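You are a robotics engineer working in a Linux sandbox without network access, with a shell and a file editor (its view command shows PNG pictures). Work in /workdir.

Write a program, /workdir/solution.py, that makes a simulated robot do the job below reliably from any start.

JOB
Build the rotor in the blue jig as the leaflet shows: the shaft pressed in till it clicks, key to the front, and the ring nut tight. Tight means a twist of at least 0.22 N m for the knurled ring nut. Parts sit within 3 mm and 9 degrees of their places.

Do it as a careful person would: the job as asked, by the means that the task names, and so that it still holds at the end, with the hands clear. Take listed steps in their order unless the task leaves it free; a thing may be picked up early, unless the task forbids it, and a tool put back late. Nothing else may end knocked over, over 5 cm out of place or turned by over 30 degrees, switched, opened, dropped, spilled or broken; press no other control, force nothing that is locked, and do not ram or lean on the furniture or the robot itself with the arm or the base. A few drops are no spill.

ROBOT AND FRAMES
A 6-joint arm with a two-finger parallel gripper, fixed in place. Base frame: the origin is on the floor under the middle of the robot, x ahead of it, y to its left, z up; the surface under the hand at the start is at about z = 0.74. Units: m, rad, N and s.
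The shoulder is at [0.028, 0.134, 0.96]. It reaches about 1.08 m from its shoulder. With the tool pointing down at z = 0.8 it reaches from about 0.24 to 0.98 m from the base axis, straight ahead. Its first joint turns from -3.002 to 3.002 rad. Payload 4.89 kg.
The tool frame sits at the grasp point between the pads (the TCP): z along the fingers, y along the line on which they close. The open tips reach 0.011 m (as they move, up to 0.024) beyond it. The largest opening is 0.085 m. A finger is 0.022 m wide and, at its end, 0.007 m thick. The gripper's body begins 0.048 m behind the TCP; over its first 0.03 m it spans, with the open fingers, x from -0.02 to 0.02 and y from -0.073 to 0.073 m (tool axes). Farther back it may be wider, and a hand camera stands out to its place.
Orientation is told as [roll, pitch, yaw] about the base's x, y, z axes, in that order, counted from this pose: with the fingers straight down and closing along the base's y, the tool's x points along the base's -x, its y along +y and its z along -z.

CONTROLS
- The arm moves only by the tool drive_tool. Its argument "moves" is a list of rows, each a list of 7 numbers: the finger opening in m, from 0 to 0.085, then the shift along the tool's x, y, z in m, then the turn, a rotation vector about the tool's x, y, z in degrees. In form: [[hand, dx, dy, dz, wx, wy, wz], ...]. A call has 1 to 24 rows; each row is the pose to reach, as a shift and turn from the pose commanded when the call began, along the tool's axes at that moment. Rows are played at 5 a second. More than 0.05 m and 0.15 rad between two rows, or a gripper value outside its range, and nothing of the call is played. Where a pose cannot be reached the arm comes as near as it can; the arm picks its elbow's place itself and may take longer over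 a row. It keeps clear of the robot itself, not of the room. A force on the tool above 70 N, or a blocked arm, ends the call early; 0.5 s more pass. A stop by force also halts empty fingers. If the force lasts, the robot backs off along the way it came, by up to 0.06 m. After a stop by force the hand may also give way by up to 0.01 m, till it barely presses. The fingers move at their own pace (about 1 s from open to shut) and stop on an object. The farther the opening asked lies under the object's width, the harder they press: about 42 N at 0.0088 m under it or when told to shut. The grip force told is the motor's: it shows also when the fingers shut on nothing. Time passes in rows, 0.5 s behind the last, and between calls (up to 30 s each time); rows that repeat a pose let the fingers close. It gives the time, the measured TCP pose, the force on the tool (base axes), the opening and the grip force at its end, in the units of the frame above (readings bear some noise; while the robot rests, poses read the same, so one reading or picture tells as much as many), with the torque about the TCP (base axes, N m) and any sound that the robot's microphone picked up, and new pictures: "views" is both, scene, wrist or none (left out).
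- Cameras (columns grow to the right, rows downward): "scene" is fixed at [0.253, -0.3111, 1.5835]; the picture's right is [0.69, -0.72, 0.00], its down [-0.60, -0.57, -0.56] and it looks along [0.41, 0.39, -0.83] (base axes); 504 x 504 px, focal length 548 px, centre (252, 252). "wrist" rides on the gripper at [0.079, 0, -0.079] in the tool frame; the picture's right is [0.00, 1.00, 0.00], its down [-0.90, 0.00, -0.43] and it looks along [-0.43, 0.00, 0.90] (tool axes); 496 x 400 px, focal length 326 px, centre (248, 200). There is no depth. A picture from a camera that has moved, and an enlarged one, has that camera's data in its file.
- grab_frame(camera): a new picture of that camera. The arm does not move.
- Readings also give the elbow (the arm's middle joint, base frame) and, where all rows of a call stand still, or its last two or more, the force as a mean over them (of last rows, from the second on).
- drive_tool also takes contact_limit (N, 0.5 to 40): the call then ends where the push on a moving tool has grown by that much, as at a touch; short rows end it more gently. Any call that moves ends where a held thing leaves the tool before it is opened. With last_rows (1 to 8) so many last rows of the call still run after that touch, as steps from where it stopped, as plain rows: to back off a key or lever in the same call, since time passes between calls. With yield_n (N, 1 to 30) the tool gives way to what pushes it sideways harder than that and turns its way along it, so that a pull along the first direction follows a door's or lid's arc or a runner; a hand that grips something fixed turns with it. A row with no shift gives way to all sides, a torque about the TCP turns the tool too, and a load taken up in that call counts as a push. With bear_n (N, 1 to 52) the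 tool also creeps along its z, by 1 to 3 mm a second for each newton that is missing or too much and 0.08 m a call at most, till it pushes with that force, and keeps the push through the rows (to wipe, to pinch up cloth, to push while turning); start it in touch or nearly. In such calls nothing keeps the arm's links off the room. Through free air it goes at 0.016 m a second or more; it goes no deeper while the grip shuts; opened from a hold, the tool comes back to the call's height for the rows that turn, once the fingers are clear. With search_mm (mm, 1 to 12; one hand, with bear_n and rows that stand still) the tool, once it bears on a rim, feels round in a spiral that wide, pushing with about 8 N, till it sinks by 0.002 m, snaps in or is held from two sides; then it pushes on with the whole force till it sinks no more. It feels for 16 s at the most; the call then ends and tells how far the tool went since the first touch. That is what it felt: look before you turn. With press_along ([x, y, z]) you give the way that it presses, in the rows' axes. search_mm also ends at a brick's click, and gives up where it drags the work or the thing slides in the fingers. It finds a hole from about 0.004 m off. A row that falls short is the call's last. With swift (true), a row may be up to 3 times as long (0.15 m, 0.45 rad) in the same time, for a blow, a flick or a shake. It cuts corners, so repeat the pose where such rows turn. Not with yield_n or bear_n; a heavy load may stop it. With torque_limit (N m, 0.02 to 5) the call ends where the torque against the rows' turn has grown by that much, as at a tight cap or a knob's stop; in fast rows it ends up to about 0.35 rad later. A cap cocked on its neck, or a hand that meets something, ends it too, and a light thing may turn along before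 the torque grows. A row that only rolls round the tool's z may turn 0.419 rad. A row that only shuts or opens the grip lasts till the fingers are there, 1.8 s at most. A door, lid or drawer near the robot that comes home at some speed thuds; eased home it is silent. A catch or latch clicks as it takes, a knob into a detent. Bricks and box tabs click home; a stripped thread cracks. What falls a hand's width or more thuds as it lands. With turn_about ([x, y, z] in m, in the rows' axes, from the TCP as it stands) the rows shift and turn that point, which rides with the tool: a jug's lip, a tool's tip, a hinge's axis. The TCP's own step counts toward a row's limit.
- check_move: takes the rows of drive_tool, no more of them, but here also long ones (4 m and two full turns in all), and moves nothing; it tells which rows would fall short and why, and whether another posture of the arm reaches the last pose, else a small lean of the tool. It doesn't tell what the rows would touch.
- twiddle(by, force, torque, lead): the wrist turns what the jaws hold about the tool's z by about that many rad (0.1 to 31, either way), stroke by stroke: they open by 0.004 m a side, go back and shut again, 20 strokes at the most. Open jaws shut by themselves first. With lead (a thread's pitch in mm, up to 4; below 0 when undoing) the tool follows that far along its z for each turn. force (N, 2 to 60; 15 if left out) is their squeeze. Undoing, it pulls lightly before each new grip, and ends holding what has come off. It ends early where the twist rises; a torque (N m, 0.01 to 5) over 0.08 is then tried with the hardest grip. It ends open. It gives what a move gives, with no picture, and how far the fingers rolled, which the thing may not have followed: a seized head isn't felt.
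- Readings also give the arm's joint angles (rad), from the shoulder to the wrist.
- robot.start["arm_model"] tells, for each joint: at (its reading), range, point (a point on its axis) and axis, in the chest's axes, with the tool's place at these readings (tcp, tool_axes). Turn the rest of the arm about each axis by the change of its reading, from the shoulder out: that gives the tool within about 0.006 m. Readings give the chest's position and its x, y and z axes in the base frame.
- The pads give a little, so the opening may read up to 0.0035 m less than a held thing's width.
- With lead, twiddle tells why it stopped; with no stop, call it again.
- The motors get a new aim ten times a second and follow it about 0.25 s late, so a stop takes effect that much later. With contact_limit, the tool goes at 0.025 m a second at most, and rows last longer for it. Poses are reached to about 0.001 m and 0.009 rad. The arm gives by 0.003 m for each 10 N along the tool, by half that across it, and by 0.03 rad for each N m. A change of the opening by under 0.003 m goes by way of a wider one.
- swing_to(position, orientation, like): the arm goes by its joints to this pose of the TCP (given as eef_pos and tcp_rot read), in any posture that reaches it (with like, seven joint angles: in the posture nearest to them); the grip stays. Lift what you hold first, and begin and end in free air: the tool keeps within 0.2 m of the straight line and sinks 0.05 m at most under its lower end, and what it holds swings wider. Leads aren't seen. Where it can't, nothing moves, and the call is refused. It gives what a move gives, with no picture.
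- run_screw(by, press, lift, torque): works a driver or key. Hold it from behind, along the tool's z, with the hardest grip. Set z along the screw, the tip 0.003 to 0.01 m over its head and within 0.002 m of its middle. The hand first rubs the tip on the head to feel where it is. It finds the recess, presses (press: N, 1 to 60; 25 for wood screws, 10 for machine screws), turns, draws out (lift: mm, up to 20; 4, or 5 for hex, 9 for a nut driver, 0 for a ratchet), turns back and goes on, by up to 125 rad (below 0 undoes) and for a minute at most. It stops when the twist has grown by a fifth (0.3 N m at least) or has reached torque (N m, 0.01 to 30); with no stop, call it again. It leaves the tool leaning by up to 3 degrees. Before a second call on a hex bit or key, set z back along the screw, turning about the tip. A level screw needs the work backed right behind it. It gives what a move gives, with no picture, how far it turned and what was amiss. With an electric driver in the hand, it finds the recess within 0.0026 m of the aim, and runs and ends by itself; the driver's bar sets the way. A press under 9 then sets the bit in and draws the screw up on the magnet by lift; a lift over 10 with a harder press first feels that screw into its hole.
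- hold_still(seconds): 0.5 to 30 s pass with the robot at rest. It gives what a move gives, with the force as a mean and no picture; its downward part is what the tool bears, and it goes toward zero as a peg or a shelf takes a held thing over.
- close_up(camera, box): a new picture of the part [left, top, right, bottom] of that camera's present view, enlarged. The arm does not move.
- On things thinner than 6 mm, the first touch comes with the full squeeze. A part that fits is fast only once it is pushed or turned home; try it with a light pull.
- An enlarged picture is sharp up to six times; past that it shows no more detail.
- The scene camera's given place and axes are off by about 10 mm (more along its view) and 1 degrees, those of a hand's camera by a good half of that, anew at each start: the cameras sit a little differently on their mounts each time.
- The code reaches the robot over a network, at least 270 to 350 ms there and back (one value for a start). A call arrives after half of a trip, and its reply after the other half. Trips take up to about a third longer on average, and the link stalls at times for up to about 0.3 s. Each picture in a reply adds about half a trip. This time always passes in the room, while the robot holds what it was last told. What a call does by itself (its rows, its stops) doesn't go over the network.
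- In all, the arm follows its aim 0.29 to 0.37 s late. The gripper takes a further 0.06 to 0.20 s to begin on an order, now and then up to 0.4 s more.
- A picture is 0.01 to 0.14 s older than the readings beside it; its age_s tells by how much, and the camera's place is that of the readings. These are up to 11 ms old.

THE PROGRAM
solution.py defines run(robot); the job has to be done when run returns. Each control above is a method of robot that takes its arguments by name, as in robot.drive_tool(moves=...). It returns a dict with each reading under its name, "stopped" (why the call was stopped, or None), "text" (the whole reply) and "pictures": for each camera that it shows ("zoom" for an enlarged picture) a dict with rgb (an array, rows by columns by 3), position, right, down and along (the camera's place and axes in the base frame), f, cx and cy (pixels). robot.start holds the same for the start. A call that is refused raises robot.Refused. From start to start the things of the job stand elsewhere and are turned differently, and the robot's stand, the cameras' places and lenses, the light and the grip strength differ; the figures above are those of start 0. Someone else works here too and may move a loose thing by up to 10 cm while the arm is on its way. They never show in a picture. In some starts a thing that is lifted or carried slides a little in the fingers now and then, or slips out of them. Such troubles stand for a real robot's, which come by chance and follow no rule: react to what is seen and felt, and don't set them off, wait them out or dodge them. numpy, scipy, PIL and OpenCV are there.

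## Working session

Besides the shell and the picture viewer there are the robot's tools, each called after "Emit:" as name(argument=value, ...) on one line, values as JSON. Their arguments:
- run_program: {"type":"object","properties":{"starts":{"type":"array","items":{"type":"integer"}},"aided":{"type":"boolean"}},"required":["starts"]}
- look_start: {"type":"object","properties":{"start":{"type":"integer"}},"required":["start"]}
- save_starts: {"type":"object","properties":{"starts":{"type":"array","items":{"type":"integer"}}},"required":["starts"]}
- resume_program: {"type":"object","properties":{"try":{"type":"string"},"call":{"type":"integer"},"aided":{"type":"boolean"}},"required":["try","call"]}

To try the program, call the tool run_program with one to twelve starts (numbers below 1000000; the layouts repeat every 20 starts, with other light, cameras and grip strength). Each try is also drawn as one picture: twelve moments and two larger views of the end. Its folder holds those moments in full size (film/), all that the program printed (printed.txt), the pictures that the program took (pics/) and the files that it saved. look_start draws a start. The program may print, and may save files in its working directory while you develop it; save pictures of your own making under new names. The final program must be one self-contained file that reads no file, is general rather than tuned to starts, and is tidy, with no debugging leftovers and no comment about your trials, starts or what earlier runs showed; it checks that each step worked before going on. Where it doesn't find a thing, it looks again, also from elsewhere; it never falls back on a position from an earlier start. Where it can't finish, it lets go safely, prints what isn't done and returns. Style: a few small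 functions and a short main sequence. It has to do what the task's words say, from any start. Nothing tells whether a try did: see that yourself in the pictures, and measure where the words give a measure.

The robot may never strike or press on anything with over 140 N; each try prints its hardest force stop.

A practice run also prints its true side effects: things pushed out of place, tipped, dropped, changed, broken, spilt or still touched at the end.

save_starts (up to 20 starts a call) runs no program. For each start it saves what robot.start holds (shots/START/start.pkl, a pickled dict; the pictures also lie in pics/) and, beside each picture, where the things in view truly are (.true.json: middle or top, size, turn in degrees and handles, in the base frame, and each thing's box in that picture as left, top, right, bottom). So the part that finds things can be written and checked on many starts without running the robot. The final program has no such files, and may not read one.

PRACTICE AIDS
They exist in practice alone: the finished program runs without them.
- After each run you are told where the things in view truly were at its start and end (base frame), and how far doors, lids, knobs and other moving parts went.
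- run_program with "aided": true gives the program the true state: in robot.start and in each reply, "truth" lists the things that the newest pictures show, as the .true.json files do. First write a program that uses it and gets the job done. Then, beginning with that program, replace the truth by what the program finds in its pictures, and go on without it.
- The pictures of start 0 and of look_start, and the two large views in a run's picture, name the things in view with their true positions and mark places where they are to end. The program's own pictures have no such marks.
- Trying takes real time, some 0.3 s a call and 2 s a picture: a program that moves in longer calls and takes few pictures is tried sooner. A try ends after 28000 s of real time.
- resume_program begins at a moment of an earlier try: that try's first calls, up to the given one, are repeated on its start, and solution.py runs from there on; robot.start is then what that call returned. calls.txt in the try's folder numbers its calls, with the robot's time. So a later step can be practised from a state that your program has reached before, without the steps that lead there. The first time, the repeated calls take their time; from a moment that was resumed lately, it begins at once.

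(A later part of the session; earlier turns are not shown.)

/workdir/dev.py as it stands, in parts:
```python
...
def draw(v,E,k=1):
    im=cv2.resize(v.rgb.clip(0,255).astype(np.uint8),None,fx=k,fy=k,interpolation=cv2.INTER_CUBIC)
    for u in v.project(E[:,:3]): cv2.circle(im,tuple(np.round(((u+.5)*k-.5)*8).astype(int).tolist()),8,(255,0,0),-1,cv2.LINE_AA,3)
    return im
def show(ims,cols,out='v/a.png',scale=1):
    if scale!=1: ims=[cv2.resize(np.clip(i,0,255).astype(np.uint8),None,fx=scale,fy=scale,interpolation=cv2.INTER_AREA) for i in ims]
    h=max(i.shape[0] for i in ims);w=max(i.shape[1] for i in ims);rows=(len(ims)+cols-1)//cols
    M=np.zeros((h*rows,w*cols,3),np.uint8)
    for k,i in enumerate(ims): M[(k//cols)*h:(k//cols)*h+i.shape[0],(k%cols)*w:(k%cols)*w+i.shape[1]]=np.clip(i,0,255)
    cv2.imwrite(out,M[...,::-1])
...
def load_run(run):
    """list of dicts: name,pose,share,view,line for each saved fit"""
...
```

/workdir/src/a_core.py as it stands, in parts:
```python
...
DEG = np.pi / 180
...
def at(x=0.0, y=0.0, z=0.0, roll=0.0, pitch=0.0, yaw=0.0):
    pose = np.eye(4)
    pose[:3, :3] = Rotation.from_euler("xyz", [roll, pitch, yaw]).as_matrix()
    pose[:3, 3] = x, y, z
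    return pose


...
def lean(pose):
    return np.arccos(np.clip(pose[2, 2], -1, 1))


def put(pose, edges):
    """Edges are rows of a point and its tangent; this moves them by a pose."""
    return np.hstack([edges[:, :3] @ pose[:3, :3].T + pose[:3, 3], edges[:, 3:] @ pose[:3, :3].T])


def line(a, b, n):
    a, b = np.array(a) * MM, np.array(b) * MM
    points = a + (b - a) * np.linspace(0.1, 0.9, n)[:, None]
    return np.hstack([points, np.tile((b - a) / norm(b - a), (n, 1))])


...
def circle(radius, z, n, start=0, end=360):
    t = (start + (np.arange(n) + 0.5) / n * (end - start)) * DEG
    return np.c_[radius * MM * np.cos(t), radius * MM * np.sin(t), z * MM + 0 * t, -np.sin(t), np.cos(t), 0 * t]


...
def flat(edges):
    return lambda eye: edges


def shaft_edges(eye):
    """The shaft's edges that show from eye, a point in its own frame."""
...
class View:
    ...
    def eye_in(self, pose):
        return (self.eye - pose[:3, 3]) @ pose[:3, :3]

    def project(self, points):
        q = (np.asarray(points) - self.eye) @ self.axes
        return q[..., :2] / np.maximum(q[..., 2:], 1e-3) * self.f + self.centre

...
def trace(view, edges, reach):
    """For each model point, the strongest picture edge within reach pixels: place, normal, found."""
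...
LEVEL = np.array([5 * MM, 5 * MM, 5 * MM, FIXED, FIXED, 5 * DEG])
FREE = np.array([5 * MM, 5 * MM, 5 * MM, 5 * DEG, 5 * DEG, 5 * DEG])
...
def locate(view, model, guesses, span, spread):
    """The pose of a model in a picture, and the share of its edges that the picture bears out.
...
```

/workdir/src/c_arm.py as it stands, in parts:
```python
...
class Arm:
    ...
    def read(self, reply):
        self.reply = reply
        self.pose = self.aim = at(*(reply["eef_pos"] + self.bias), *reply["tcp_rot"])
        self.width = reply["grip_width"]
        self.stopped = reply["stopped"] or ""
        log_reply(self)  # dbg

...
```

View /workdir/v/a.png

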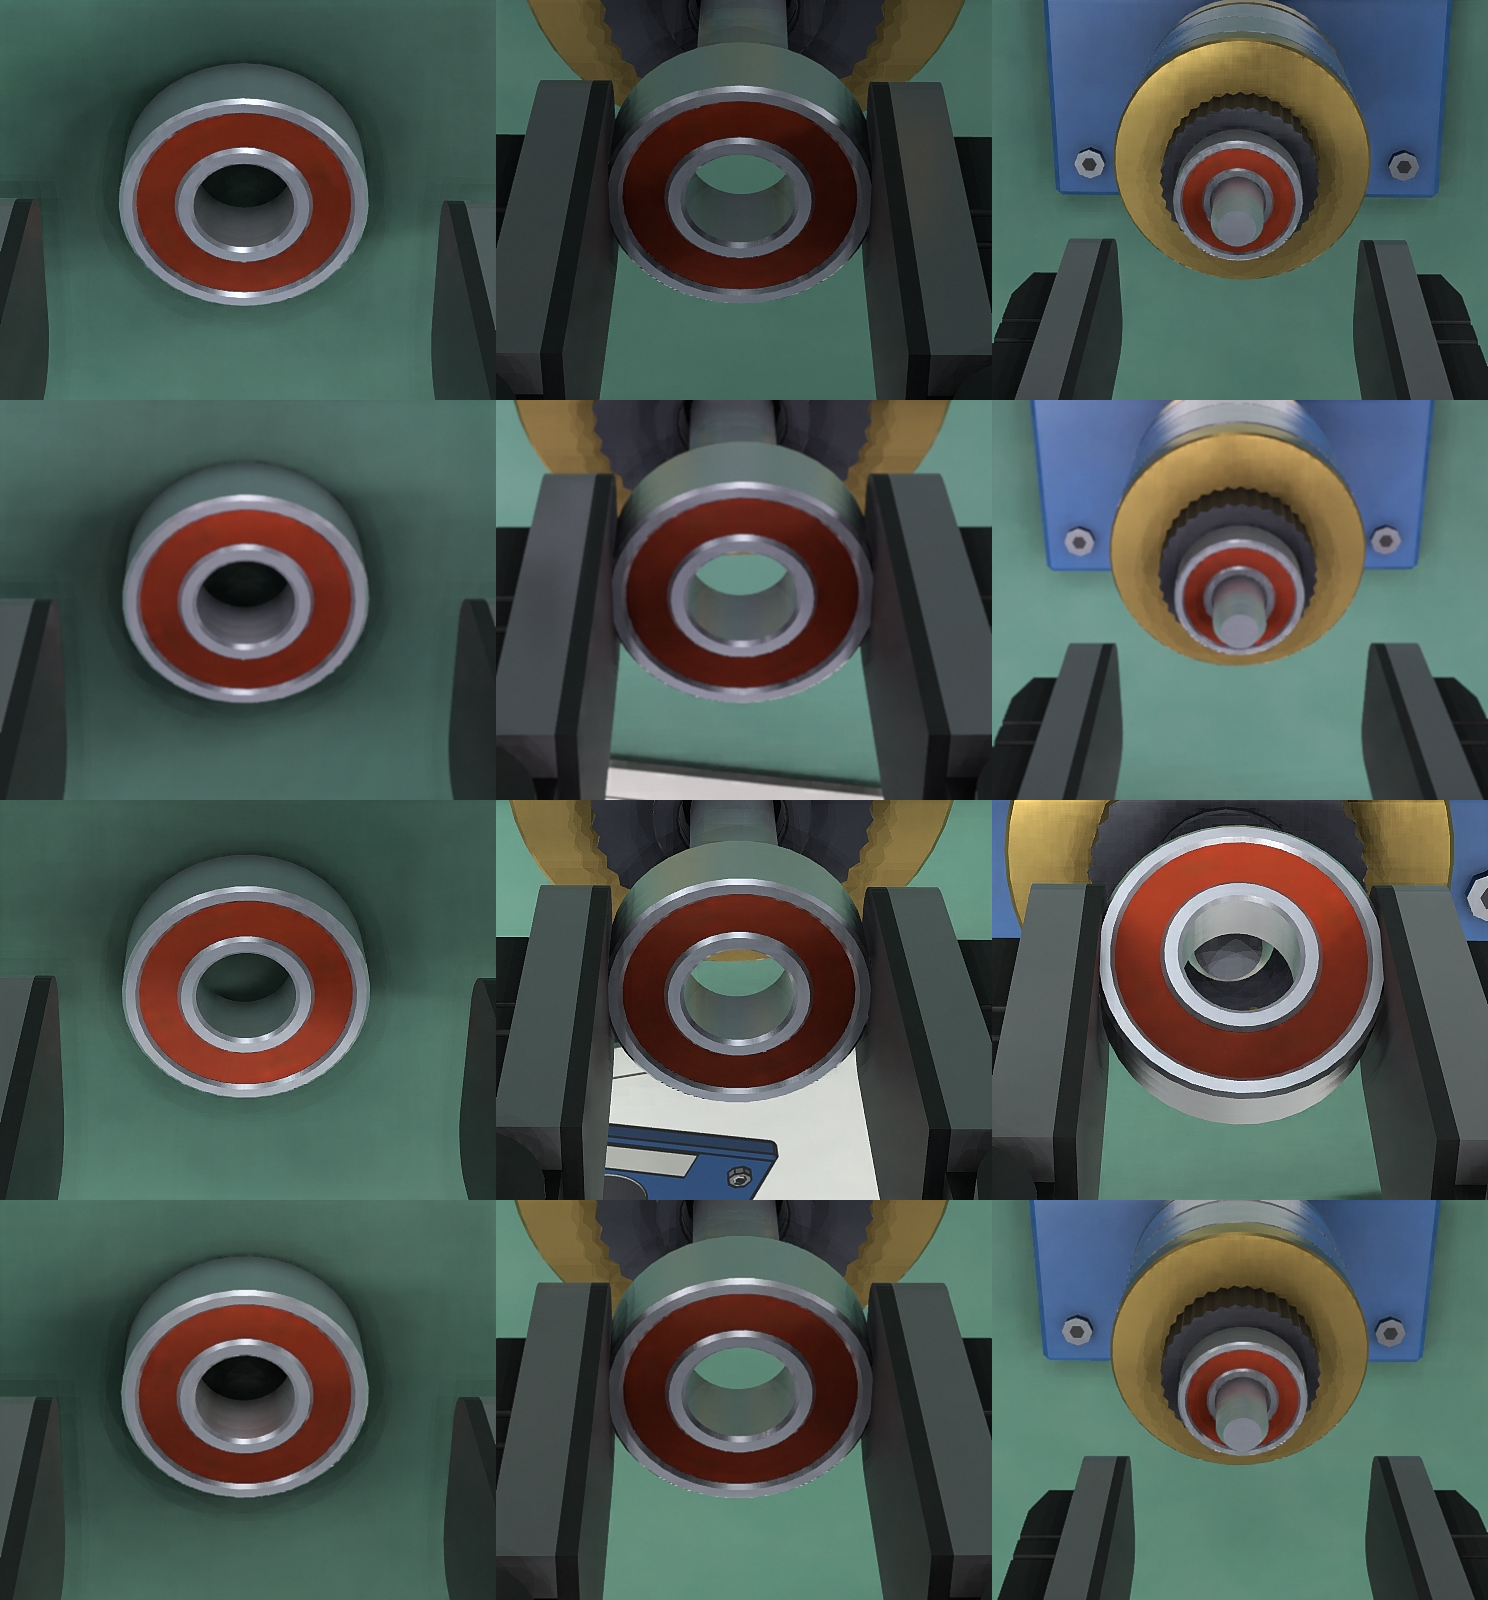

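```bash
cd /workdir && cat > t21.py <<'EOF'
exec(open('dev.py').read())
import copy
R=[load_run(f'008_start{s}') for s in (1,2,3,4)]
def red(v):
    w=copy.copy(v); c=v.rgb; r=400*(c[...,0]-c[...,1])/(c.sum(2)+40)+100
    w.rgb=np.dstack([r]*3).astype(np.float32); return w
def red2(v):
    w=copy.copy(v); c=v.rgb; r=(c[...,0]-c[...,1])+100
    w.rgb=np.dstack([r]*3).astype(np.float32); return w
for nm,tf in (('norm',red),('lin',red2)):
  for ro,ri,z in ((11.54,6.79,0),(11.4,6.9,-0.1),(11.3,7.0,-0.1)):
    print(nm,ro,ri,z)
    M=flat(np.vstack([circle(ro,z,40),circle(ri,z,30)]))
    for r in R:
        o=[]
        for key in ('near ball','held ball','seated ball'):
            d=[x for x in r if x['name'].startswith(key)]
            if not d: continue
            d=d[0]; v=tf(d['view'])
            g=d['view'].hand@d['was'] if 'was' in d else d['pose'] if 'near' in key else d['jig']@at(z=0.079)
            for sp in (LEVEL,FREE)[:1+('was' in d)]:
                p,s=locate(v,M,[g],0.004,sp)
                o.append(f"{key[:4]} {((p[:3,3]-g[:3,3])*1000).round(1)} {lean(p)/DEG:.1f} {s:.2f}")
        print('  ',' | '.join(o))
EOF
python3 t21.py
```

```text
norm 11.54 6.79 0
   near [ 2.9 -0.  -4.7] 0.0 0.57 | held [ 2.9 -0.4 -4.1] 0.5 0.57 | held [ 3.  -0.5 -4.2] 0.5 0.59 | seat [ 2.6 -0.5 -5.8] 0.0 0.57
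   near [ 2.9  0.1 -5. ] 0.0 0.57 | held [ 2.9 -0.1 -4.4] 0.2 0.57 | held [ 3.1 -0.1 -4.6] 0.7 0.57 | seat [ 3.   0.2 -6.1] 0.0 0.51
   near [ 2.4  0.2 -4.3] 0.0 0.57 | held [ 2.4 -0.3 -3.9] 0.0 0.57 | held [ 2.6 -0.3 -4.2] 0.6 0.57
   near [ 2.7  0.1 -4.6] 0.0 0.57 | held [ 2.5 -0.1 -4. ] 0.1 0.57 | held [ 2.6 -0.1 -4.1] 0.3 0.57 | seat [ 2.7  0.  -5.2] 0.0 0.51
norm 11.4 6.9 -0.1
   near [ 1.8  0.  -3.1] 0.0 0.57 | held [ 1.9 -0.4 -2.7] 0.5 0.57 | held [ 2.  -0.4 -2.9] 0.5 0.57 | seat [ 1.8 -0.4 -3.7] 0.0 0.57
   near [ 1.9  0.1 -3.4] 0.0 0.57 | held [ 2.  -0.2 -3.1] 0.2 0.57 | held [ 2.2 -0.1 -3.3] 0.7 0.57 | seat [ 2.1  0.1 -4.3] 0.0 0.51
   near [ 1.4  0.1 -2.6] 0.0 0.57 | held [ 1.4 -0.4 -2.4] 0.0 0.57 | held [ 1.7 -0.3 -2.8] 0.7 0.57
   near [ 1.7  0.1 -2.9] 0.0 0.57 | held [ 1.5 -0.2 -2.6] 0.1 0.57 | held [ 1.6 -0.2 -2.8] 0.3 0.57 | seat [ 1.7 -0.1 -3.3] 0.0 0.51
norm 11.3 7.0 -0.1
   near [ 1.1  0.  -2. ] 0.0 0.57 | held [ 1.1 -0.4 -1.7] 0.5 0.59 | held [ 1.2 -0.4 -1.9] 0.4 0.59 | seat [ 1.1 -0.4 -2.3] 0.0 0.57
   near [ 1.2  0.1 -2.3] 0.0 0.57 | held [ 1.3 -0.2 -2.1] 0.2 0.57 | held [ 1.5 -0.2 -2.4] 0.7 0.57 | seat [ 1.4  0.1 -3. ] 0.0 0.51
   near [ 0.7  0.1 -1.4] 0.0 0.70 | held [ 0.7 -0.4 -1.4] 0.0 0.60 | held [ 1.  -0.4 -1.8] 0.7 0.64
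   near [ 0.9  0.1 -1.8] 0.0 0.57 | held [ 0.7 -0.2 -1.6] 0.1 0.57 | held [ 0.9 -0.2 -1.8] 0.3 0.57 | seat [ 0.9 -0.1 -1.9] 0.0 0.51
lin 11.54 6.79 0
   near [ 2.8 -0.  -4.6] 0.0 0.57 | held [ 2.8 -0.5 -4. ] 0.5 0.57 | held [ 2.9 -0.5 -4.1] 0.5 0.59 | seat [ 2.5 -0.5 -5.5] 0.0 0.57
   near [ 2.6  0.1 -4.5] 0.0 0.57 | held [ 2.6 -0.1 -4. ] 0.2 0.57 | held [ 2.8 -0.1 -4.2] 0.7 0.57 | seat [ 2.5  0.1 -5.3] 0.0 0.51
   near [ 2.4  0.1 -4.3] 0.0 0.57 | held [ 2.3 -0.3 -3.8] 0.0 0.60 | held [ 2.6 -0.3 -4.1] 0.5 0.60
   near [ 2.5  0.1 -4.3] 0.0 0.57 | held [ 2.3 -0.1 -3.7] 0.1 0.59 | held [ 2.4 -0.1 -3.8] 0.2 0.57 | seat [ 2.4 -0.  -4.7] 0.0 0.51
lin 11.4 6.9 -0.1
   near [ 1.7  0.  -2.9] 0.0 0.57 | held [ 1.7 -0.4 -2.5] 0.5 0.57 | held [ 1.9 -0.5 -2.7] 0.5 0.57 | seat [ 1.6 -0.5 -3.3] 0.0 0.57
   near [ 1.6  0.1 -2.9] 0.0 0.57 | held [ 1.7 -0.2 -2.6] 0.2 0.57 | held [ 1.9 -0.1 -2.9] 0.7 0.57 | seat [ 1.6  0.1 -3.4] 0.0 0.51
   near [ 1.3  0.1 -2.6] 0.0 0.57 | held [ 1.3 -0.4 -2.3] 0.0 0.57 | held [ 1.6 -0.4 -2.8] 0.6 0.57
   near [ 1.5  0.1 -2.7] 0.0 0.57 | held [ 1.2 -0.2 -2.3] 0.1 0.59 | held [ 1.4 -0.2 -2.5] 0.3 0.56 | seat [ 1.4 -0.1 -2.8] 0.0 0.51
lin 11.3 7.0 -0.1
   near [ 0.9  0.  -1.8] 0.0 0.59 | held [ 0.9 -0.4 -1.6] 0.5 0.60 | held [ 1.1 -0.4 -1.7] 0.5 0.60 | seat [ 1.  -0.4 -1.9] 0.0 0.67
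   near [ 0.9  0.1 -1.8] 0.0 0.57 | held [ 0.9 -0.2 -1.7] 0.2 0.59 | held [ 1.2 -0.2 -2. ] 0.7 0.59 | seat [ 0.9  0.1 -2.1] 0.0 0.51
   near [ 0.6  0.  -1.4] 0.0 0.64 | held [ 0.6 -0.4 -1.4] 0.0 0.71 | held [ 0.9 -0.4 -1.8] 0.6 0.70
   near [ 0.7  0.1 -1.6] 0.0 0.59 | held [ 0.5 -0.2 -1.3] 0.1 0.67 | held [ 0.6 -0.2 -1.5] 0.3 0.63 | seat [ 0.7 -0.1 -1.4] 0.0 0.51
```

```bash
cd /workdir && cat > t22.py <<'EOF'
exec(open('t21.py').read().split("for nm,tf")[0])
for nm,tf in (('lin',red2),):
  for ro,ri,z in ((11.1,7.15,0),(11.1,7.25,0),(11.1,7.35,0),(11.05,7.25,0)):
    print(nm,ro,ri,z)
    M=flat(np.vstack([circle(ro,z,40),circle(ri,z,30)]))
    for r in R:
        o=[]
        for key in ('near ball','held ball','seated ball'):
            d=[x for x in r if x['name'].startswith(key)]
            if not d: continue
            d=d[0]; v=tf(d['view'])
            g=d['view'].hand@d['was'] if 'was' in d else d['pose'] if 'near' in key else d['jig']@at(z=0.079)
            for sp in (LEVEL,FREE)[:1+('was' in d)]:
                p,s=locate(v,M,[g],0.004,sp)
                o.append(f"{key[:4]} {((p[:3,3]-g[:3,3])*1000).round(1)} {lean(p)/DEG:.1f} {s:.2f}")
        print('  ',' | '.join(o))
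ims=[]
for r in R:
    for key in ('near ring nut','held ring nut','seated ring nut'):
        d=[x for x in r if x['name'].startswith(key)][-1]
        ims.append(255*(d['view'].rgb/255)**0.6)
show(ims,3)
EOF
python3 t22.py
```

```text
lin 11.1 7.15 0
   near [-0.5  0.   0.1] 0.0 1.00 | held [-0.5 -0.4  0.1] 0.5 1.00 | held [-0.3 -0.4 -0.1] 0.5 1.00 | seat [-0.  -0.4  0.4] 0.0 0.89
   near [-0.4  0.   0.1] 0.0 1.00 | held [-0.4 -0.2 -0.1] 0.2 1.00 | held [-0.1 -0.2 -0.4] 0.9 1.00 | seat [-0.3  0.   0.3] 0.0 0.83
   near [-0.6 -0.   0.4] 0.0 1.00 | held [-0.5 -0.5  0.1] 0.0 1.00 | held [-0.3 -0.5 -0.2] 0.5 1.00
   near [-0.6  0.   0.3] 0.0 1.00 | held [-0.9 -0.3  0.3] 0.1 0.99 | held [-0.7 -0.3  0.1] 0.4 0.99 | seat [-0.7 -0.2  0.8] 0.0 0.83
lin 11.1 7.25 0
   near [-0.3  0.  -0.1] 0.0 1.00 | held [-0.3 -0.4 -0.2] 0.5 0.99 | held [-0.2 -0.4 -0.3] 0.5 0.99 | seat [ 0.  -0.4  0.3] 0.0 0.89
   near [-0.2  0.  -0.2] 0.0 1.00 | held [-0.2 -0.2 -0.3] 0.2 0.99 | held [ 0.  -0.2 -0.6] 0.8 0.99 | seat [-0.2  0.  -0. ] 0.0 0.83
   near [-0.5 -0.   0.3] 0.0 1.00 | held [-0.3 -0.5 -0.1] 0.0 0.99 | held [-0.2 -0.5 -0.3] 0.6 0.99
   near [-0.5  0.   0.1] 0.0 1.00 | held [-0.7 -0.3  0.1] 0.1 0.97 | held [-0.6 -0.3 -0.1] 0.4 0.97 | seat [-0.5 -0.2  0.6] 0.0 0.83
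lin 11.1 7.35 0
   near [-0.3  0.  -0.1] 0.0 0.94 | held [-0.3 -0.4 -0.1] 0.5 0.90 | held [-0.3 -0.4 -0.2] 0.6 0.93 | seat [ 0.  -0.4  0.4] 0.0 0.63
   near [-0.2  0.  -0.2] 0.0 1.00 | held [-0.1 -0.2 -0.4] 0.2 0.97 | held [-0.  -0.2 -0.6] 0.6 0.97 | seat [-0.1  0.  -0.1] 0.0 0.77
   near [-0.6 -0.   0.3] 0.0 0.74 | held [-0.4 -0.5  0. ] 0.0 0.77 | held [-0.2 -0.5 -0.3] 0.6 0.77
   near [-0.5  0.   0.2] 0.0 0.86 | held [-0.8 -0.3  0.1] 0.1 0.86 | held [-0.6 -0.3 -0. ] 0.3 0.87 | seat [-0.5 -0.2  0.7] 0.0 0.71
lin 11.05 7.25 0
   near [-0.7  0.   0.4] 0.0 1.00 | held [-0.6 -0.4  0.3] 0.5 0.97 | held [-0.6 -0.4  0.2] 0.5 0.97 | seat [-0.3 -0.4  1. ] 0.0 0.87
   near [-0.5  0.   0.3] 0.0 1.00 | held [-0.5 -0.2  0.1] 0.2 0.99 | held [-0.3 -0.2 -0.2] 0.7 0.99 | seat [-0.5  0.   0.6] 0.0 0.83
   near [-0.9 -0.   0.8] 0.0 0.99 | held [-0.7 -0.5  0.4] 0.0 0.97 | held [-0.5 -0.5  0.1] 0.6 0.97
   near [-0.8 -0.   0.6] 0.0 1.00 | held [-1.1 -0.3  0.6] 0.1 0.96 | held [-1.  -0.3  0.4] 0.3 0.94 | seat [-0.9 -0.2  1.2] 0.0 0.83
```

View /workdir/v/a.png

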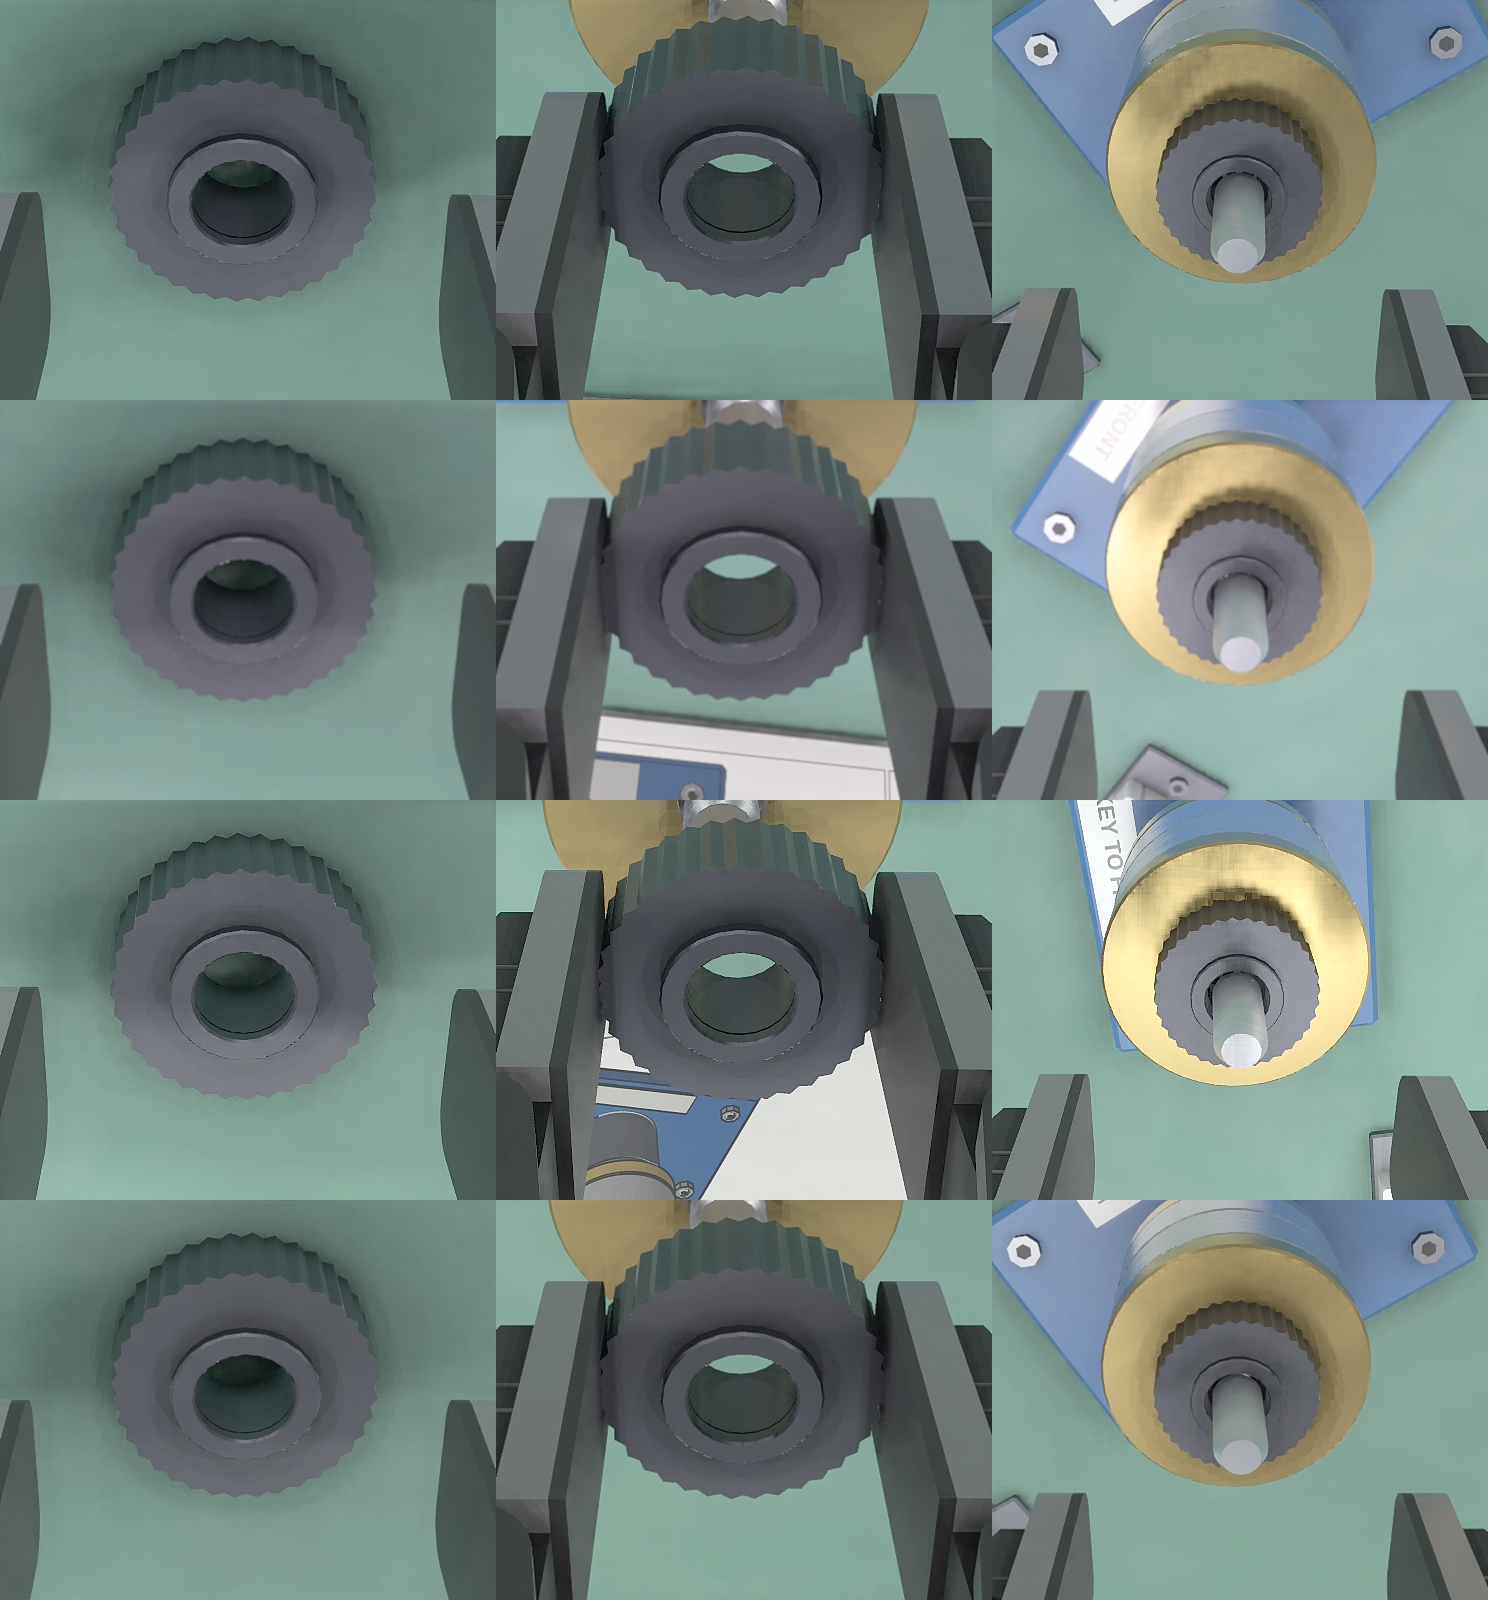

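```bash
cd /workdir && cat > t23.py <<'EOF'
exec(open('dev.py').read())
R=[load_run(f'008_start{s}') for s in (1,2,3,4)]
ims=[]
for r,k in zip(R,(0,3,1,2)):
    for key in ('near magnet','held magnet','seated magnet'):
        L=[x for x in r if x['name'].startswith(key)]
        d=L[k if key!='seated magnet' else 1]
        print(d['line'][:170])
        ims.append(255*(d['view'].rgb/255)**0.5)
show(ims,3)
EOF
python3 t23.py; grep -h -E "(find|near) magnet" runs/008_start*/log.txt | cut -c1-130
```

```text
fit018 near magnet: [740.5, -341.7, 779.0, 0.0, -0.0, 90.2] share 0.92 TRUE [740.0, -343.0, 761.0] top 779 yaw -90.0 tilt 0
fit019 held magnet [4.3, -0.4, -13.7, 0.0, 2.6, -0.3] was [-0.5, 0.0, -9.1, 0.1, 0.1, -0.3]: [698.5, -42.7, 904.2, 0.1, 2.8, 45.4] share 0.78 TRUE [695.0, -46.0, 891.0] t
fit024 seated magnet [3.4, 1.5, -2.9, -0.0, 0.0, 0.9]: [698.7, -75.5, 824.1, -0.0, 0.0, -43.8] share 0.49 TRUE [695.0, -75.0, 810.0] top 827 yaw -44.0 tilt 0
fit031 near magnet: [640.4, -257.2, 779.0, 0.0, -0.0, 90.0] share 0.94 TRUE [640.0, -258.0, 761.0] top 779 yaw -90.0 tilt 0
fit032 held magnet [3.0, -0.2, -14.7, 0.2, 1.0, -0.4] was [1.4, 0.0, -12.7, 0.2, 0.2, -0.4]: [567.0, -121.4, 907.0, -0.4, 0.9, 45.3] share 0.87 TRUE [566.0, -123.0, 891.0
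fit025 seated magnet [-2.6, -2.5, 7.6, -0.0, 0.0, -3.4]: [591.4, -124.1, 834.4, -0.0, 0.0, -48.2] share 0.44 TRUE [595.0, -124.0, 826.0] top 843 yaw -45.0 tilt 0
fit027 near magnet: [639.7, -246.5, 779.0, -0.0, 0.0, 90.0] share 0.98 TRUE [640.0, -248.0, 761.0] top 779 yaw -90.0 tilt 0
fit028 held magnet [2.7, -0.1, -14.0, 0.1, -1.3, -180.0] was [0.7, 0.0, -11.3, 0.1, -0.2, -180.0]: [595.5, -25.7, 907.2, -0.1, -1.3, 135.1] share 0.79 TRUE [594.0, -25.0,
fit029 seated magnet [5.1, -0.0, -7.7, -0.0, 0.0, -0.4]: [598.4, -27.4, 819.2, -0.0, 0.0, -45.4] share 0.69 TRUE [595.0, -25.0, 810.0] top 827 yaw -45.0 tilt 0
fit026 near magnet: [740.5, -252.0, 779.0, -0.0, 0.0, 89.9] share 0.96 TRUE [740.0, -252.0, 761.0] top 779 yaw -90.0 tilt 0
fit027 held magnet [6.1, 0.1, -13.5, 0.3, -1.5, 180.0] was [2.8, 0.0, -9.7, 0.3, 0.3, -180.0]: [669.4, -44.0, 905.9, -0.0, -1.9, 135.4] share 0.81 TRUE [666.0, -42.0, 892
fit024 seated magnet [4.8, -0.3, -5.3, 0.0, -0.0, -0.6]: [698.7, -77.7, 821.6, 0.0, -0.0, -45.3] share 0.56 TRUE [695.0, -74.0, 810.0] top 827 yaw -45.0 tilt 0
fit017 find magnet: [740.5, -342.1, 779.0, 0.0, -0.0, 89.4] share 1.00 TRUE [740.0, -343.0, 761.0] top 779 yaw -90.0 tilt 0
fit018 near magnet: [740.5, -341.7, 779.0, 0.0, -0.0, 90.2] share 0.92 TRUE [740.0, -343.0, 761.0] top 779 yaw -90.0 tilt 0
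fit021 find magnet: [739.9, -296.8, 779.0, 0.0, 0.0, 90.1] share 0.88 TRUE [740.0, -298.0, 761.0] top 779 yaw -90.0 tilt 0
fit022 near magnet: [740.1, -297.2, 779.0, -0.0, 0.0, 90.1] share 0.86 TRUE [740.0, -298.0, 761.0] top 779 yaw -90.0 tilt 0
fit025 find magnet: [740.2, -252.0, 779.0, 0.0, -0.0, 91.0] share 0.91 TRUE [740.0, -253.0, 761.0] top 779 yaw -90.0 tilt 0
fit026 near magnet: [740.0, -252.2, 779.0, -0.0, -0.0, 90.1] share 0.86 TRUE [740.0, -253.0, 761.0] top 779 yaw -90.0 tilt 0
fit029 find magnet: [740.3, -207.3, 779.0, 0.0, -0.0, 91.0] share 1.00 TRUE [740.0, -208.0, 761.0] top 779 yaw -90.0 tilt 0
fit030 near magnet: [741.0, -209.6, 779.0, -0.0, 0.0, 90.3] share 0.70 TRUE [740.0, -208.0, 761.0] top 779 yaw -90.0 tilt 0
fit018 find magnet: [640.3, -391.9, 779.0, 0.0, -0.0, 88.2] share 0.98 TRUE [640.0, -393.0, 761.0] top 779 yaw -90.0 tilt 0
fit019 near magnet: [640.5, -392.0, 779.0, 0.0, -0.0, 90.0] share 0.98 TRUE [640.0, -393.0, 761.0] top 779 yaw -90.0 tilt 0
fit022 find magnet: [637.4, -346.7, 779.0, 0.0, 0.0, 89.8] share 0.86 TRUE [640.0, -348.0, 761.0] top 779 yaw -90.0 tilt 0
fit023 near magnet: [640.5, -346.6, 779.0, 0.0, 0.0, 90.0] share 0.98 TRUE [640.0, -348.0, 761.0] top 779 yaw -90.0 tilt 0
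fit026 find magnet: [639.7, -301.9, 779.0, 0.0, -0.0, 91.9] share 1.00 TRUE [640.0, -303.0, 761.0] top 779 yaw -90.0 tilt 0
fit027 near magnet: [640.0, -301.8, 779.0, -0.0, 0.0, 90.0] share 0.96 TRUE [640.0, -303.0, 761.0] top 779 yaw -90.0 tilt 0
fit030 find magnet: [640.2, -256.9, 779.0, 0.0, -0.0, 92.1] share 0.98 TRUE [640.0, -258.0, 761.0] top 779 yaw -90.0 tilt 0
fit031 near magnet: [640.4, -257.2, 779.0, 0.0, -0.0, 90.0] share 0.94 TRUE [640.0, -258.0, 761.0] top 779 yaw -90.0 tilt 0
fit022 find magnet: [640.2, -291.6, 779.0, 0.0, -0.0, 89.3] share 1.00 TRUE [640.0, -293.0, 761.0] top 779 yaw -90.0 tilt 0
fit023 near magnet: [640.2, -291.9, 779.0, 0.0, -0.0, 90.0] share 0.90 TRUE [640.0, -293.0, 761.0] top 779 yaw -90.0 tilt 0
fit026 find magnet: [639.6, -246.6, 779.0, 0.0, 0.0, 89.5] share 1.00 TRUE [640.0, -248.0, 761.0] top 779 yaw -90.0 tilt 0
fit027 near magnet: [639.7, -246.5, 779.0, -0.0, 0.0, 90.0] share 0.98 TRUE [640.0, -248.0, 761.0] top 779 yaw -90.0 tilt 0
fit030 find magnet: [639.6, -201.7, 779.0, 0.0, -0.0, 90.6] share 1.00 TRUE [640.0, -203.0, 761.0] top 779 yaw -90.0 tilt 0
fit031 near magnet: [639.5, -201.3, 779.0, -0.0, 0.0, 90.0] share 0.96 TRUE [640.0, -203.0, 761.0] top 779 yaw -90.0 tilt 0
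fit034 find magnet: [639.8, -156.4, 779.0, 0.0, 0.0, 90.8] share 0.98 TRUE [640.0, -158.0, 761.0] top 779 yaw -90.0 tilt 0
fit035 near magnet: [640.1, -156.7, 779.0, -0.0, -0.0, 90.1] share 1.00 TRUE [640.0, -158.0, 761.0] top 779 yaw -90.0 tilt 0
fit017 find magnet: [740.6, -342.1, 779.0, 0.0, -0.0, 89.0] share 1.00 TRUE [740.0, -342.0, 761.0] top 779 yaw -90.0 tilt 0
fit018 near magnet: [740.8, -342.0, 779.0, 0.0, -0.0, 89.9] share 0.90 TRUE [740.0, -342.0, 761.0] top 779 yaw -90.0 tilt 0
fit021 find magnet: [740.5, -296.9, 779.0, 0.0, 0.0, 89.9] share 0.98 TRUE [740.0, -297.0, 761.0] top 779 yaw -90.0 tilt 0
fit022 near magnet: [740.4, -296.9, 779.0, 0.0, 0.0, 90.0] share 0.96 TRUE [740.0, -297.0, 761.0] top 779 yaw -90.0 tilt 0
fit025 find magnet: [740.5, -252.1, 779.0, 0.0, -0.0, 90.8] share 0.91 TRUE [740.0, -252.0, 761.0] top 779 yaw -90.0 tilt 0
fit026 near magnet: [740.5, -252.0, 779.0, -0.0, 0.0, 89.9] share 0.96 TRUE [740.0, -252.0, 761.0] top 779 yaw -90.0 tilt 0
fit029 find magnet: [740.8, -206.8, 779.0, 0.0, -0.0, 91.0] share 1.00 TRUE [740.0, -207.0, 761.0] top 779 yaw -90.0 tilt 0
fit030 near magnet: [740.9, -207.2, 779.0, 0.0, -0.0, 90.1] share 0.94 TRUE [740.0, -207.0, 761.0] top 779 yaw -90.0 tilt 0
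```

View /workdir/v/a.png

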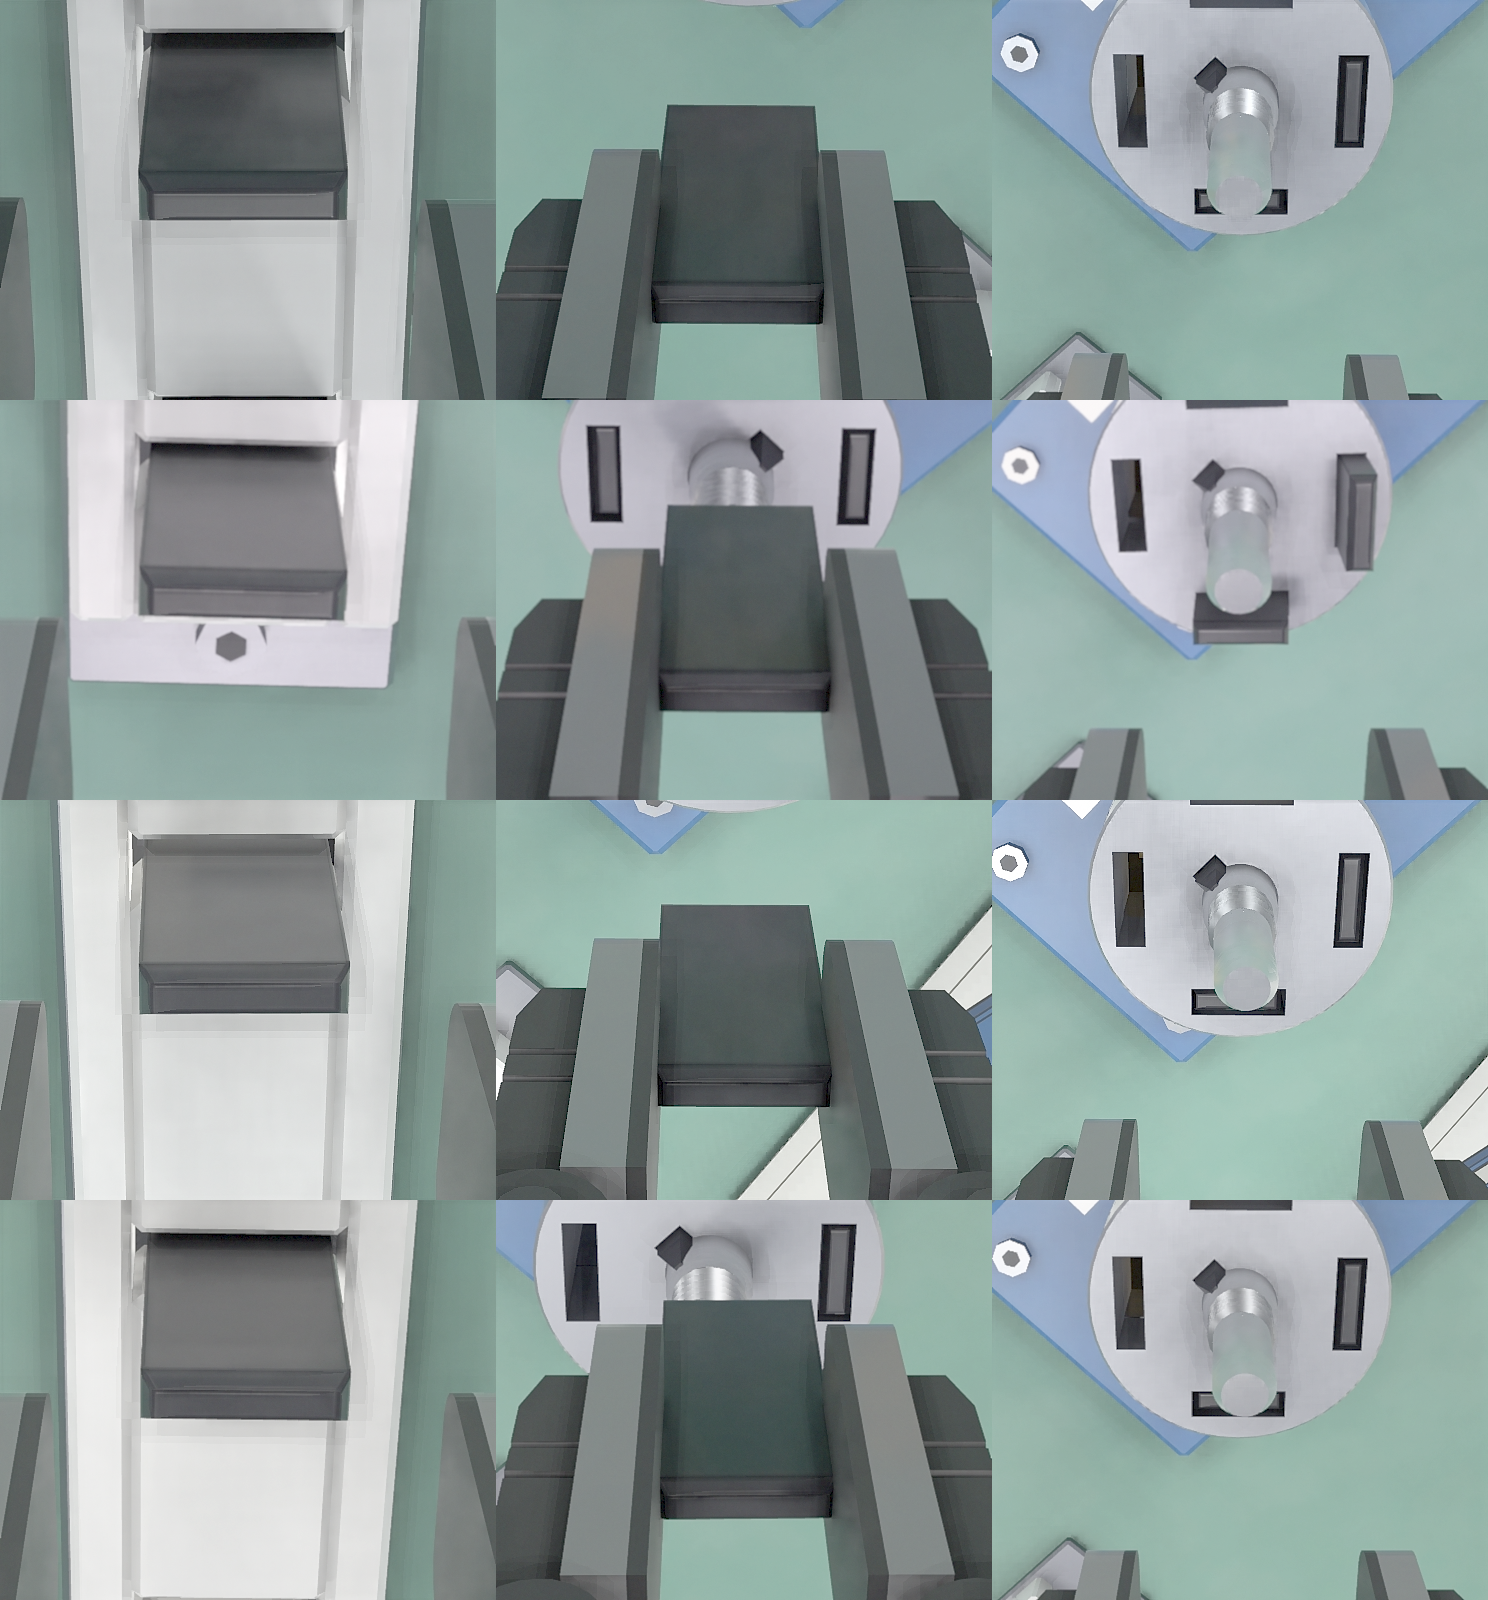

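```bash
cd /workdir && grep -A6 "fit031 near" runs/008_start2/log.txt | cut -c1-170; grep -B3 -A6 "fit026 near" runs/008_start4/log.txt | cut -c1-170; cat > t24.py <<'EOF'
exec(open('dev.py').read())
import copy
R=[load_run(f'008_start{s}') for s in (1,2,3,4)]
def gam(v):
    w=copy.copy(v); w.rgb=(16*np.sqrt(v.rgb)).astype(np.float32); return w
for r in R:
    for d in r:
        if not d['name'].startswith('held magnet'): continue
        v=gam(d['view']); g=v.hand@d['was']
        if v.eye_in(g)[0]>0: g=g@at(yaw=np.pi)
        segs={'bot':line((-2.5,-7,-33),(-2.5,7,-33),10),'top':line((1.5,-6,0),(1.5,6,0),10),'L':line((-2.5,-9,-32),(-2.5,-9,-24),10),'R':line((-2.5,9,-24),(-2.5,9,-32),10),'L2':line((-2.5,-9,-14),(-2.5,-9,-4),10),'R2':line((-2.5,9,-4),(-2.5,9,-14),10)}
        o=[]
        for k,e in segs.items():
            E=put(g,e); pl,n,f=trace(v,E,14)
            res=((pl-v.project(E[:,:3]))*n).sum(1)*norm(E[0,:3]-v.eye)/v.f*1000
            o.append(f"{k} {np.median(res):5.2f}")
        print(d['run'],d['id'],' '.join(o))
EOF
python3 t24.py
```

```text
fit031 near magnet: [640.4, -257.2, 779.0, 0.0, -0.0, 90.0] share 0.94 TRUE [640.0, -258.0, 761.0] top 779 yaw -90.0 tilt 0
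fit031 level magnet: [640.9, -259.5, 782.7, -0.0, -0.0, 90.1] share 0.90 TRUE [640.0, -258.0, 761.0] top 779 yaw -90.0 tilt 0
   t=268.0 [640.5, -258.7, 791.6, -0.2, -0.3, 90.4] F[0.1, 0.4, 0.7] M[-0.01, 0.0, -0.05] w=30.5 g=0.0  
   t=269.8 [640.6, -258.6, 791.7, -0.2, -0.2, 90.4] F[-0.7, -0.2, 1.0] M[0.05, -0.01, 0.0] w=18.1 g=29.7  
   t=273.6 [564.9, -123.6, 921.7, -0.6, -0.1, 45.7] F[-1.0, -0.1, 0.1] M[-0.01, 0.02, 0.02] w=18.1 g=29.8  
fit032 held magnet [3.0, -0.2, -14.7, 0.2, 1.0, -0.4] was [1.4, 0.0, -12.7, 0.2, 0.2, -0.4]: [567.0, -121.4, 907.0, -0.4, 0.9, 45.3] share 0.87 TRUE [566.0, -123.0, 891.0
   t=275.8 [566.5, -126.5, 879.4, -0.1, -0.3, 45.3] F[-0.6, -0.4, -0.6] M[-0.02, 0.05, 0.03] w=18.1 g=30.3  
fit025 find magnet: [740.5, -252.1, 779.0, 0.0, -0.0, 90.8] share 0.91 TRUE [740.0, -252.0, 761.0] top 779 yaw -90.0 tilt 0
grip [740.5, -252.1, 789.2, 0.0, 0.0, -89.2] clearance 0.001
   t=238.3 [740.3, -252.5, 814.0, 0.2, -0.2, -89.1] F[0.7, 0.4, 0.6] M[-0.02, -0.02, -0.01] w=30.6 g=0.0  
fit026 near magnet: [740.5, -252.0, 779.0, -0.0, 0.0, 89.9] share 0.96 TRUE [740.0, -252.0, 761.0] top 779 yaw -90.0 tilt 0
fit026 level magnet: [740.5, -252.0, 778.9, -0.0, 0.0, 89.9] share 0.96 TRUE [740.0, -252.0, 761.0] top 779 yaw -90.0 tilt 0
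   t=240.9 [742.3, -249.3, 788.5, 0.3, 0.3, -90.1] F[-0.1, 0.6, 0.2] M[0.0, -0.03, 0.0] w=30.6 g=0.0  
   t=242.8 [742.2, -249.3, 788.7, 0.3, 0.3, -90.1] F[-0.3, 0.0, 0.7] M[0.0, 0.03, 0.0] w=17.7 g=34.5  
   t=246.8 [665.0, -39.8, 919.4, 0.3, 0.3, -44.7] F[0.6, 0.0, -0.1] M[0.03, -0.01, -0.01] w=17.7 g=34.7  
fit027 held magnet [6.1, 0.1, -13.5, 0.3, -1.5, 180.0] was [2.8, 0.0, -9.7, 0.3, 0.3, -180.0]: [669.4, -44.0, 905.9, -0.0, -1.9, 135.4] share 0.81 TRUE [666.0, -42.0, 892
   t=248.8 [663.6, -43.9, 876.9, 0.3, 0.4, -44.7] F[0.0, 0.0, -0.2] M[-0.01, 0.05, 0.02] w=17.7 g=34.7  
008_start1 019 bot -0.17 top -0.49 L -0.37 R  0.50 L2  0.11 R2 -0.24
008_start1 023 bot  0.61 top  0.39 L -0.44 R  0.40 L2  0.05 R2 -1.49
008_start1 027 bot  0.34 top  0.07 L -0.37 R  0.39 L2  0.11 R2  0.88
008_start1 031 bot -0.49 top -0.39 L -0.10 R  0.83 L2  0.29 R2 -1.43
008_start1 032 bot  0.65 top -0.30 L -0.10 R  0.84 L2  0.32 R2 -1.43
008_start2 020 bot -0.02 top -0.09 L -0.14 R  0.36 L2  0.20 R2 -0.70
008_start2 024 bot -0.30 top -0.38 L -0.07 R  0.38 L2  0.33 R2  0.79
008_start2 028 bot -0.36 top -0.39 L  0.22 R  0.16 L2  0.33 R2  0.78
008_start2 032 bot  0.10 top  0.06 L -0.06 R  0.31 L2  0.18 R2 -0.97
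008_start3 024 bot  0.23 top  0.10 L -0.30 R  0.35 L2  0.06 R2  0.83
008_start3 028 bot  0.17 top  0.07 L -0.34 R  0.38 L2  0.03 R2  0.84
008_start3 032 bot -0.01 top -0.07 L -0.33 R  0.46 L2  0.02 R2  0.91
008_start3 036 bot  0.19 top  0.09 L -0.38 R  0.42 L2 -0.01 R2  0.81
008_start4 019 bot  0.11 top -0.13 L -0.18 R  0.24 L2  0.27 R2 -0.86
008_start4 023 bot -0.22 top -0.41 L -0.16 R  0.32 L2  0.26 R2  0.87
008_start4 027 bot  0.26 top  0.09 L -0.14 R  0.28 L2  0.31 R2  0.74
008_start4 031 bot -0.13 top -0.28 L -0.35 R  0.49 L2  0.19 R2  0.86
```

```bash
cd /workdir && cat > t25.py <<'EOF'
exec(open('dev.py').read())
R=[load_run(f'008_start{s}') for s in (1,2,3,4)]
ims=[]
for r in R:
    d=[x for x in r if x['name'].startswith('held shaft')][0]
    v=d['view']; g=v.hand@d['was']
    for p in (g,d['pose']):
        im=draw(v,put(p,shaft_edges(v.eye_in(p))),2)
        ims.append(im[:,296:696])
show(ims,4)
EOF
python3 t25.py
```

```text
(no output)
```

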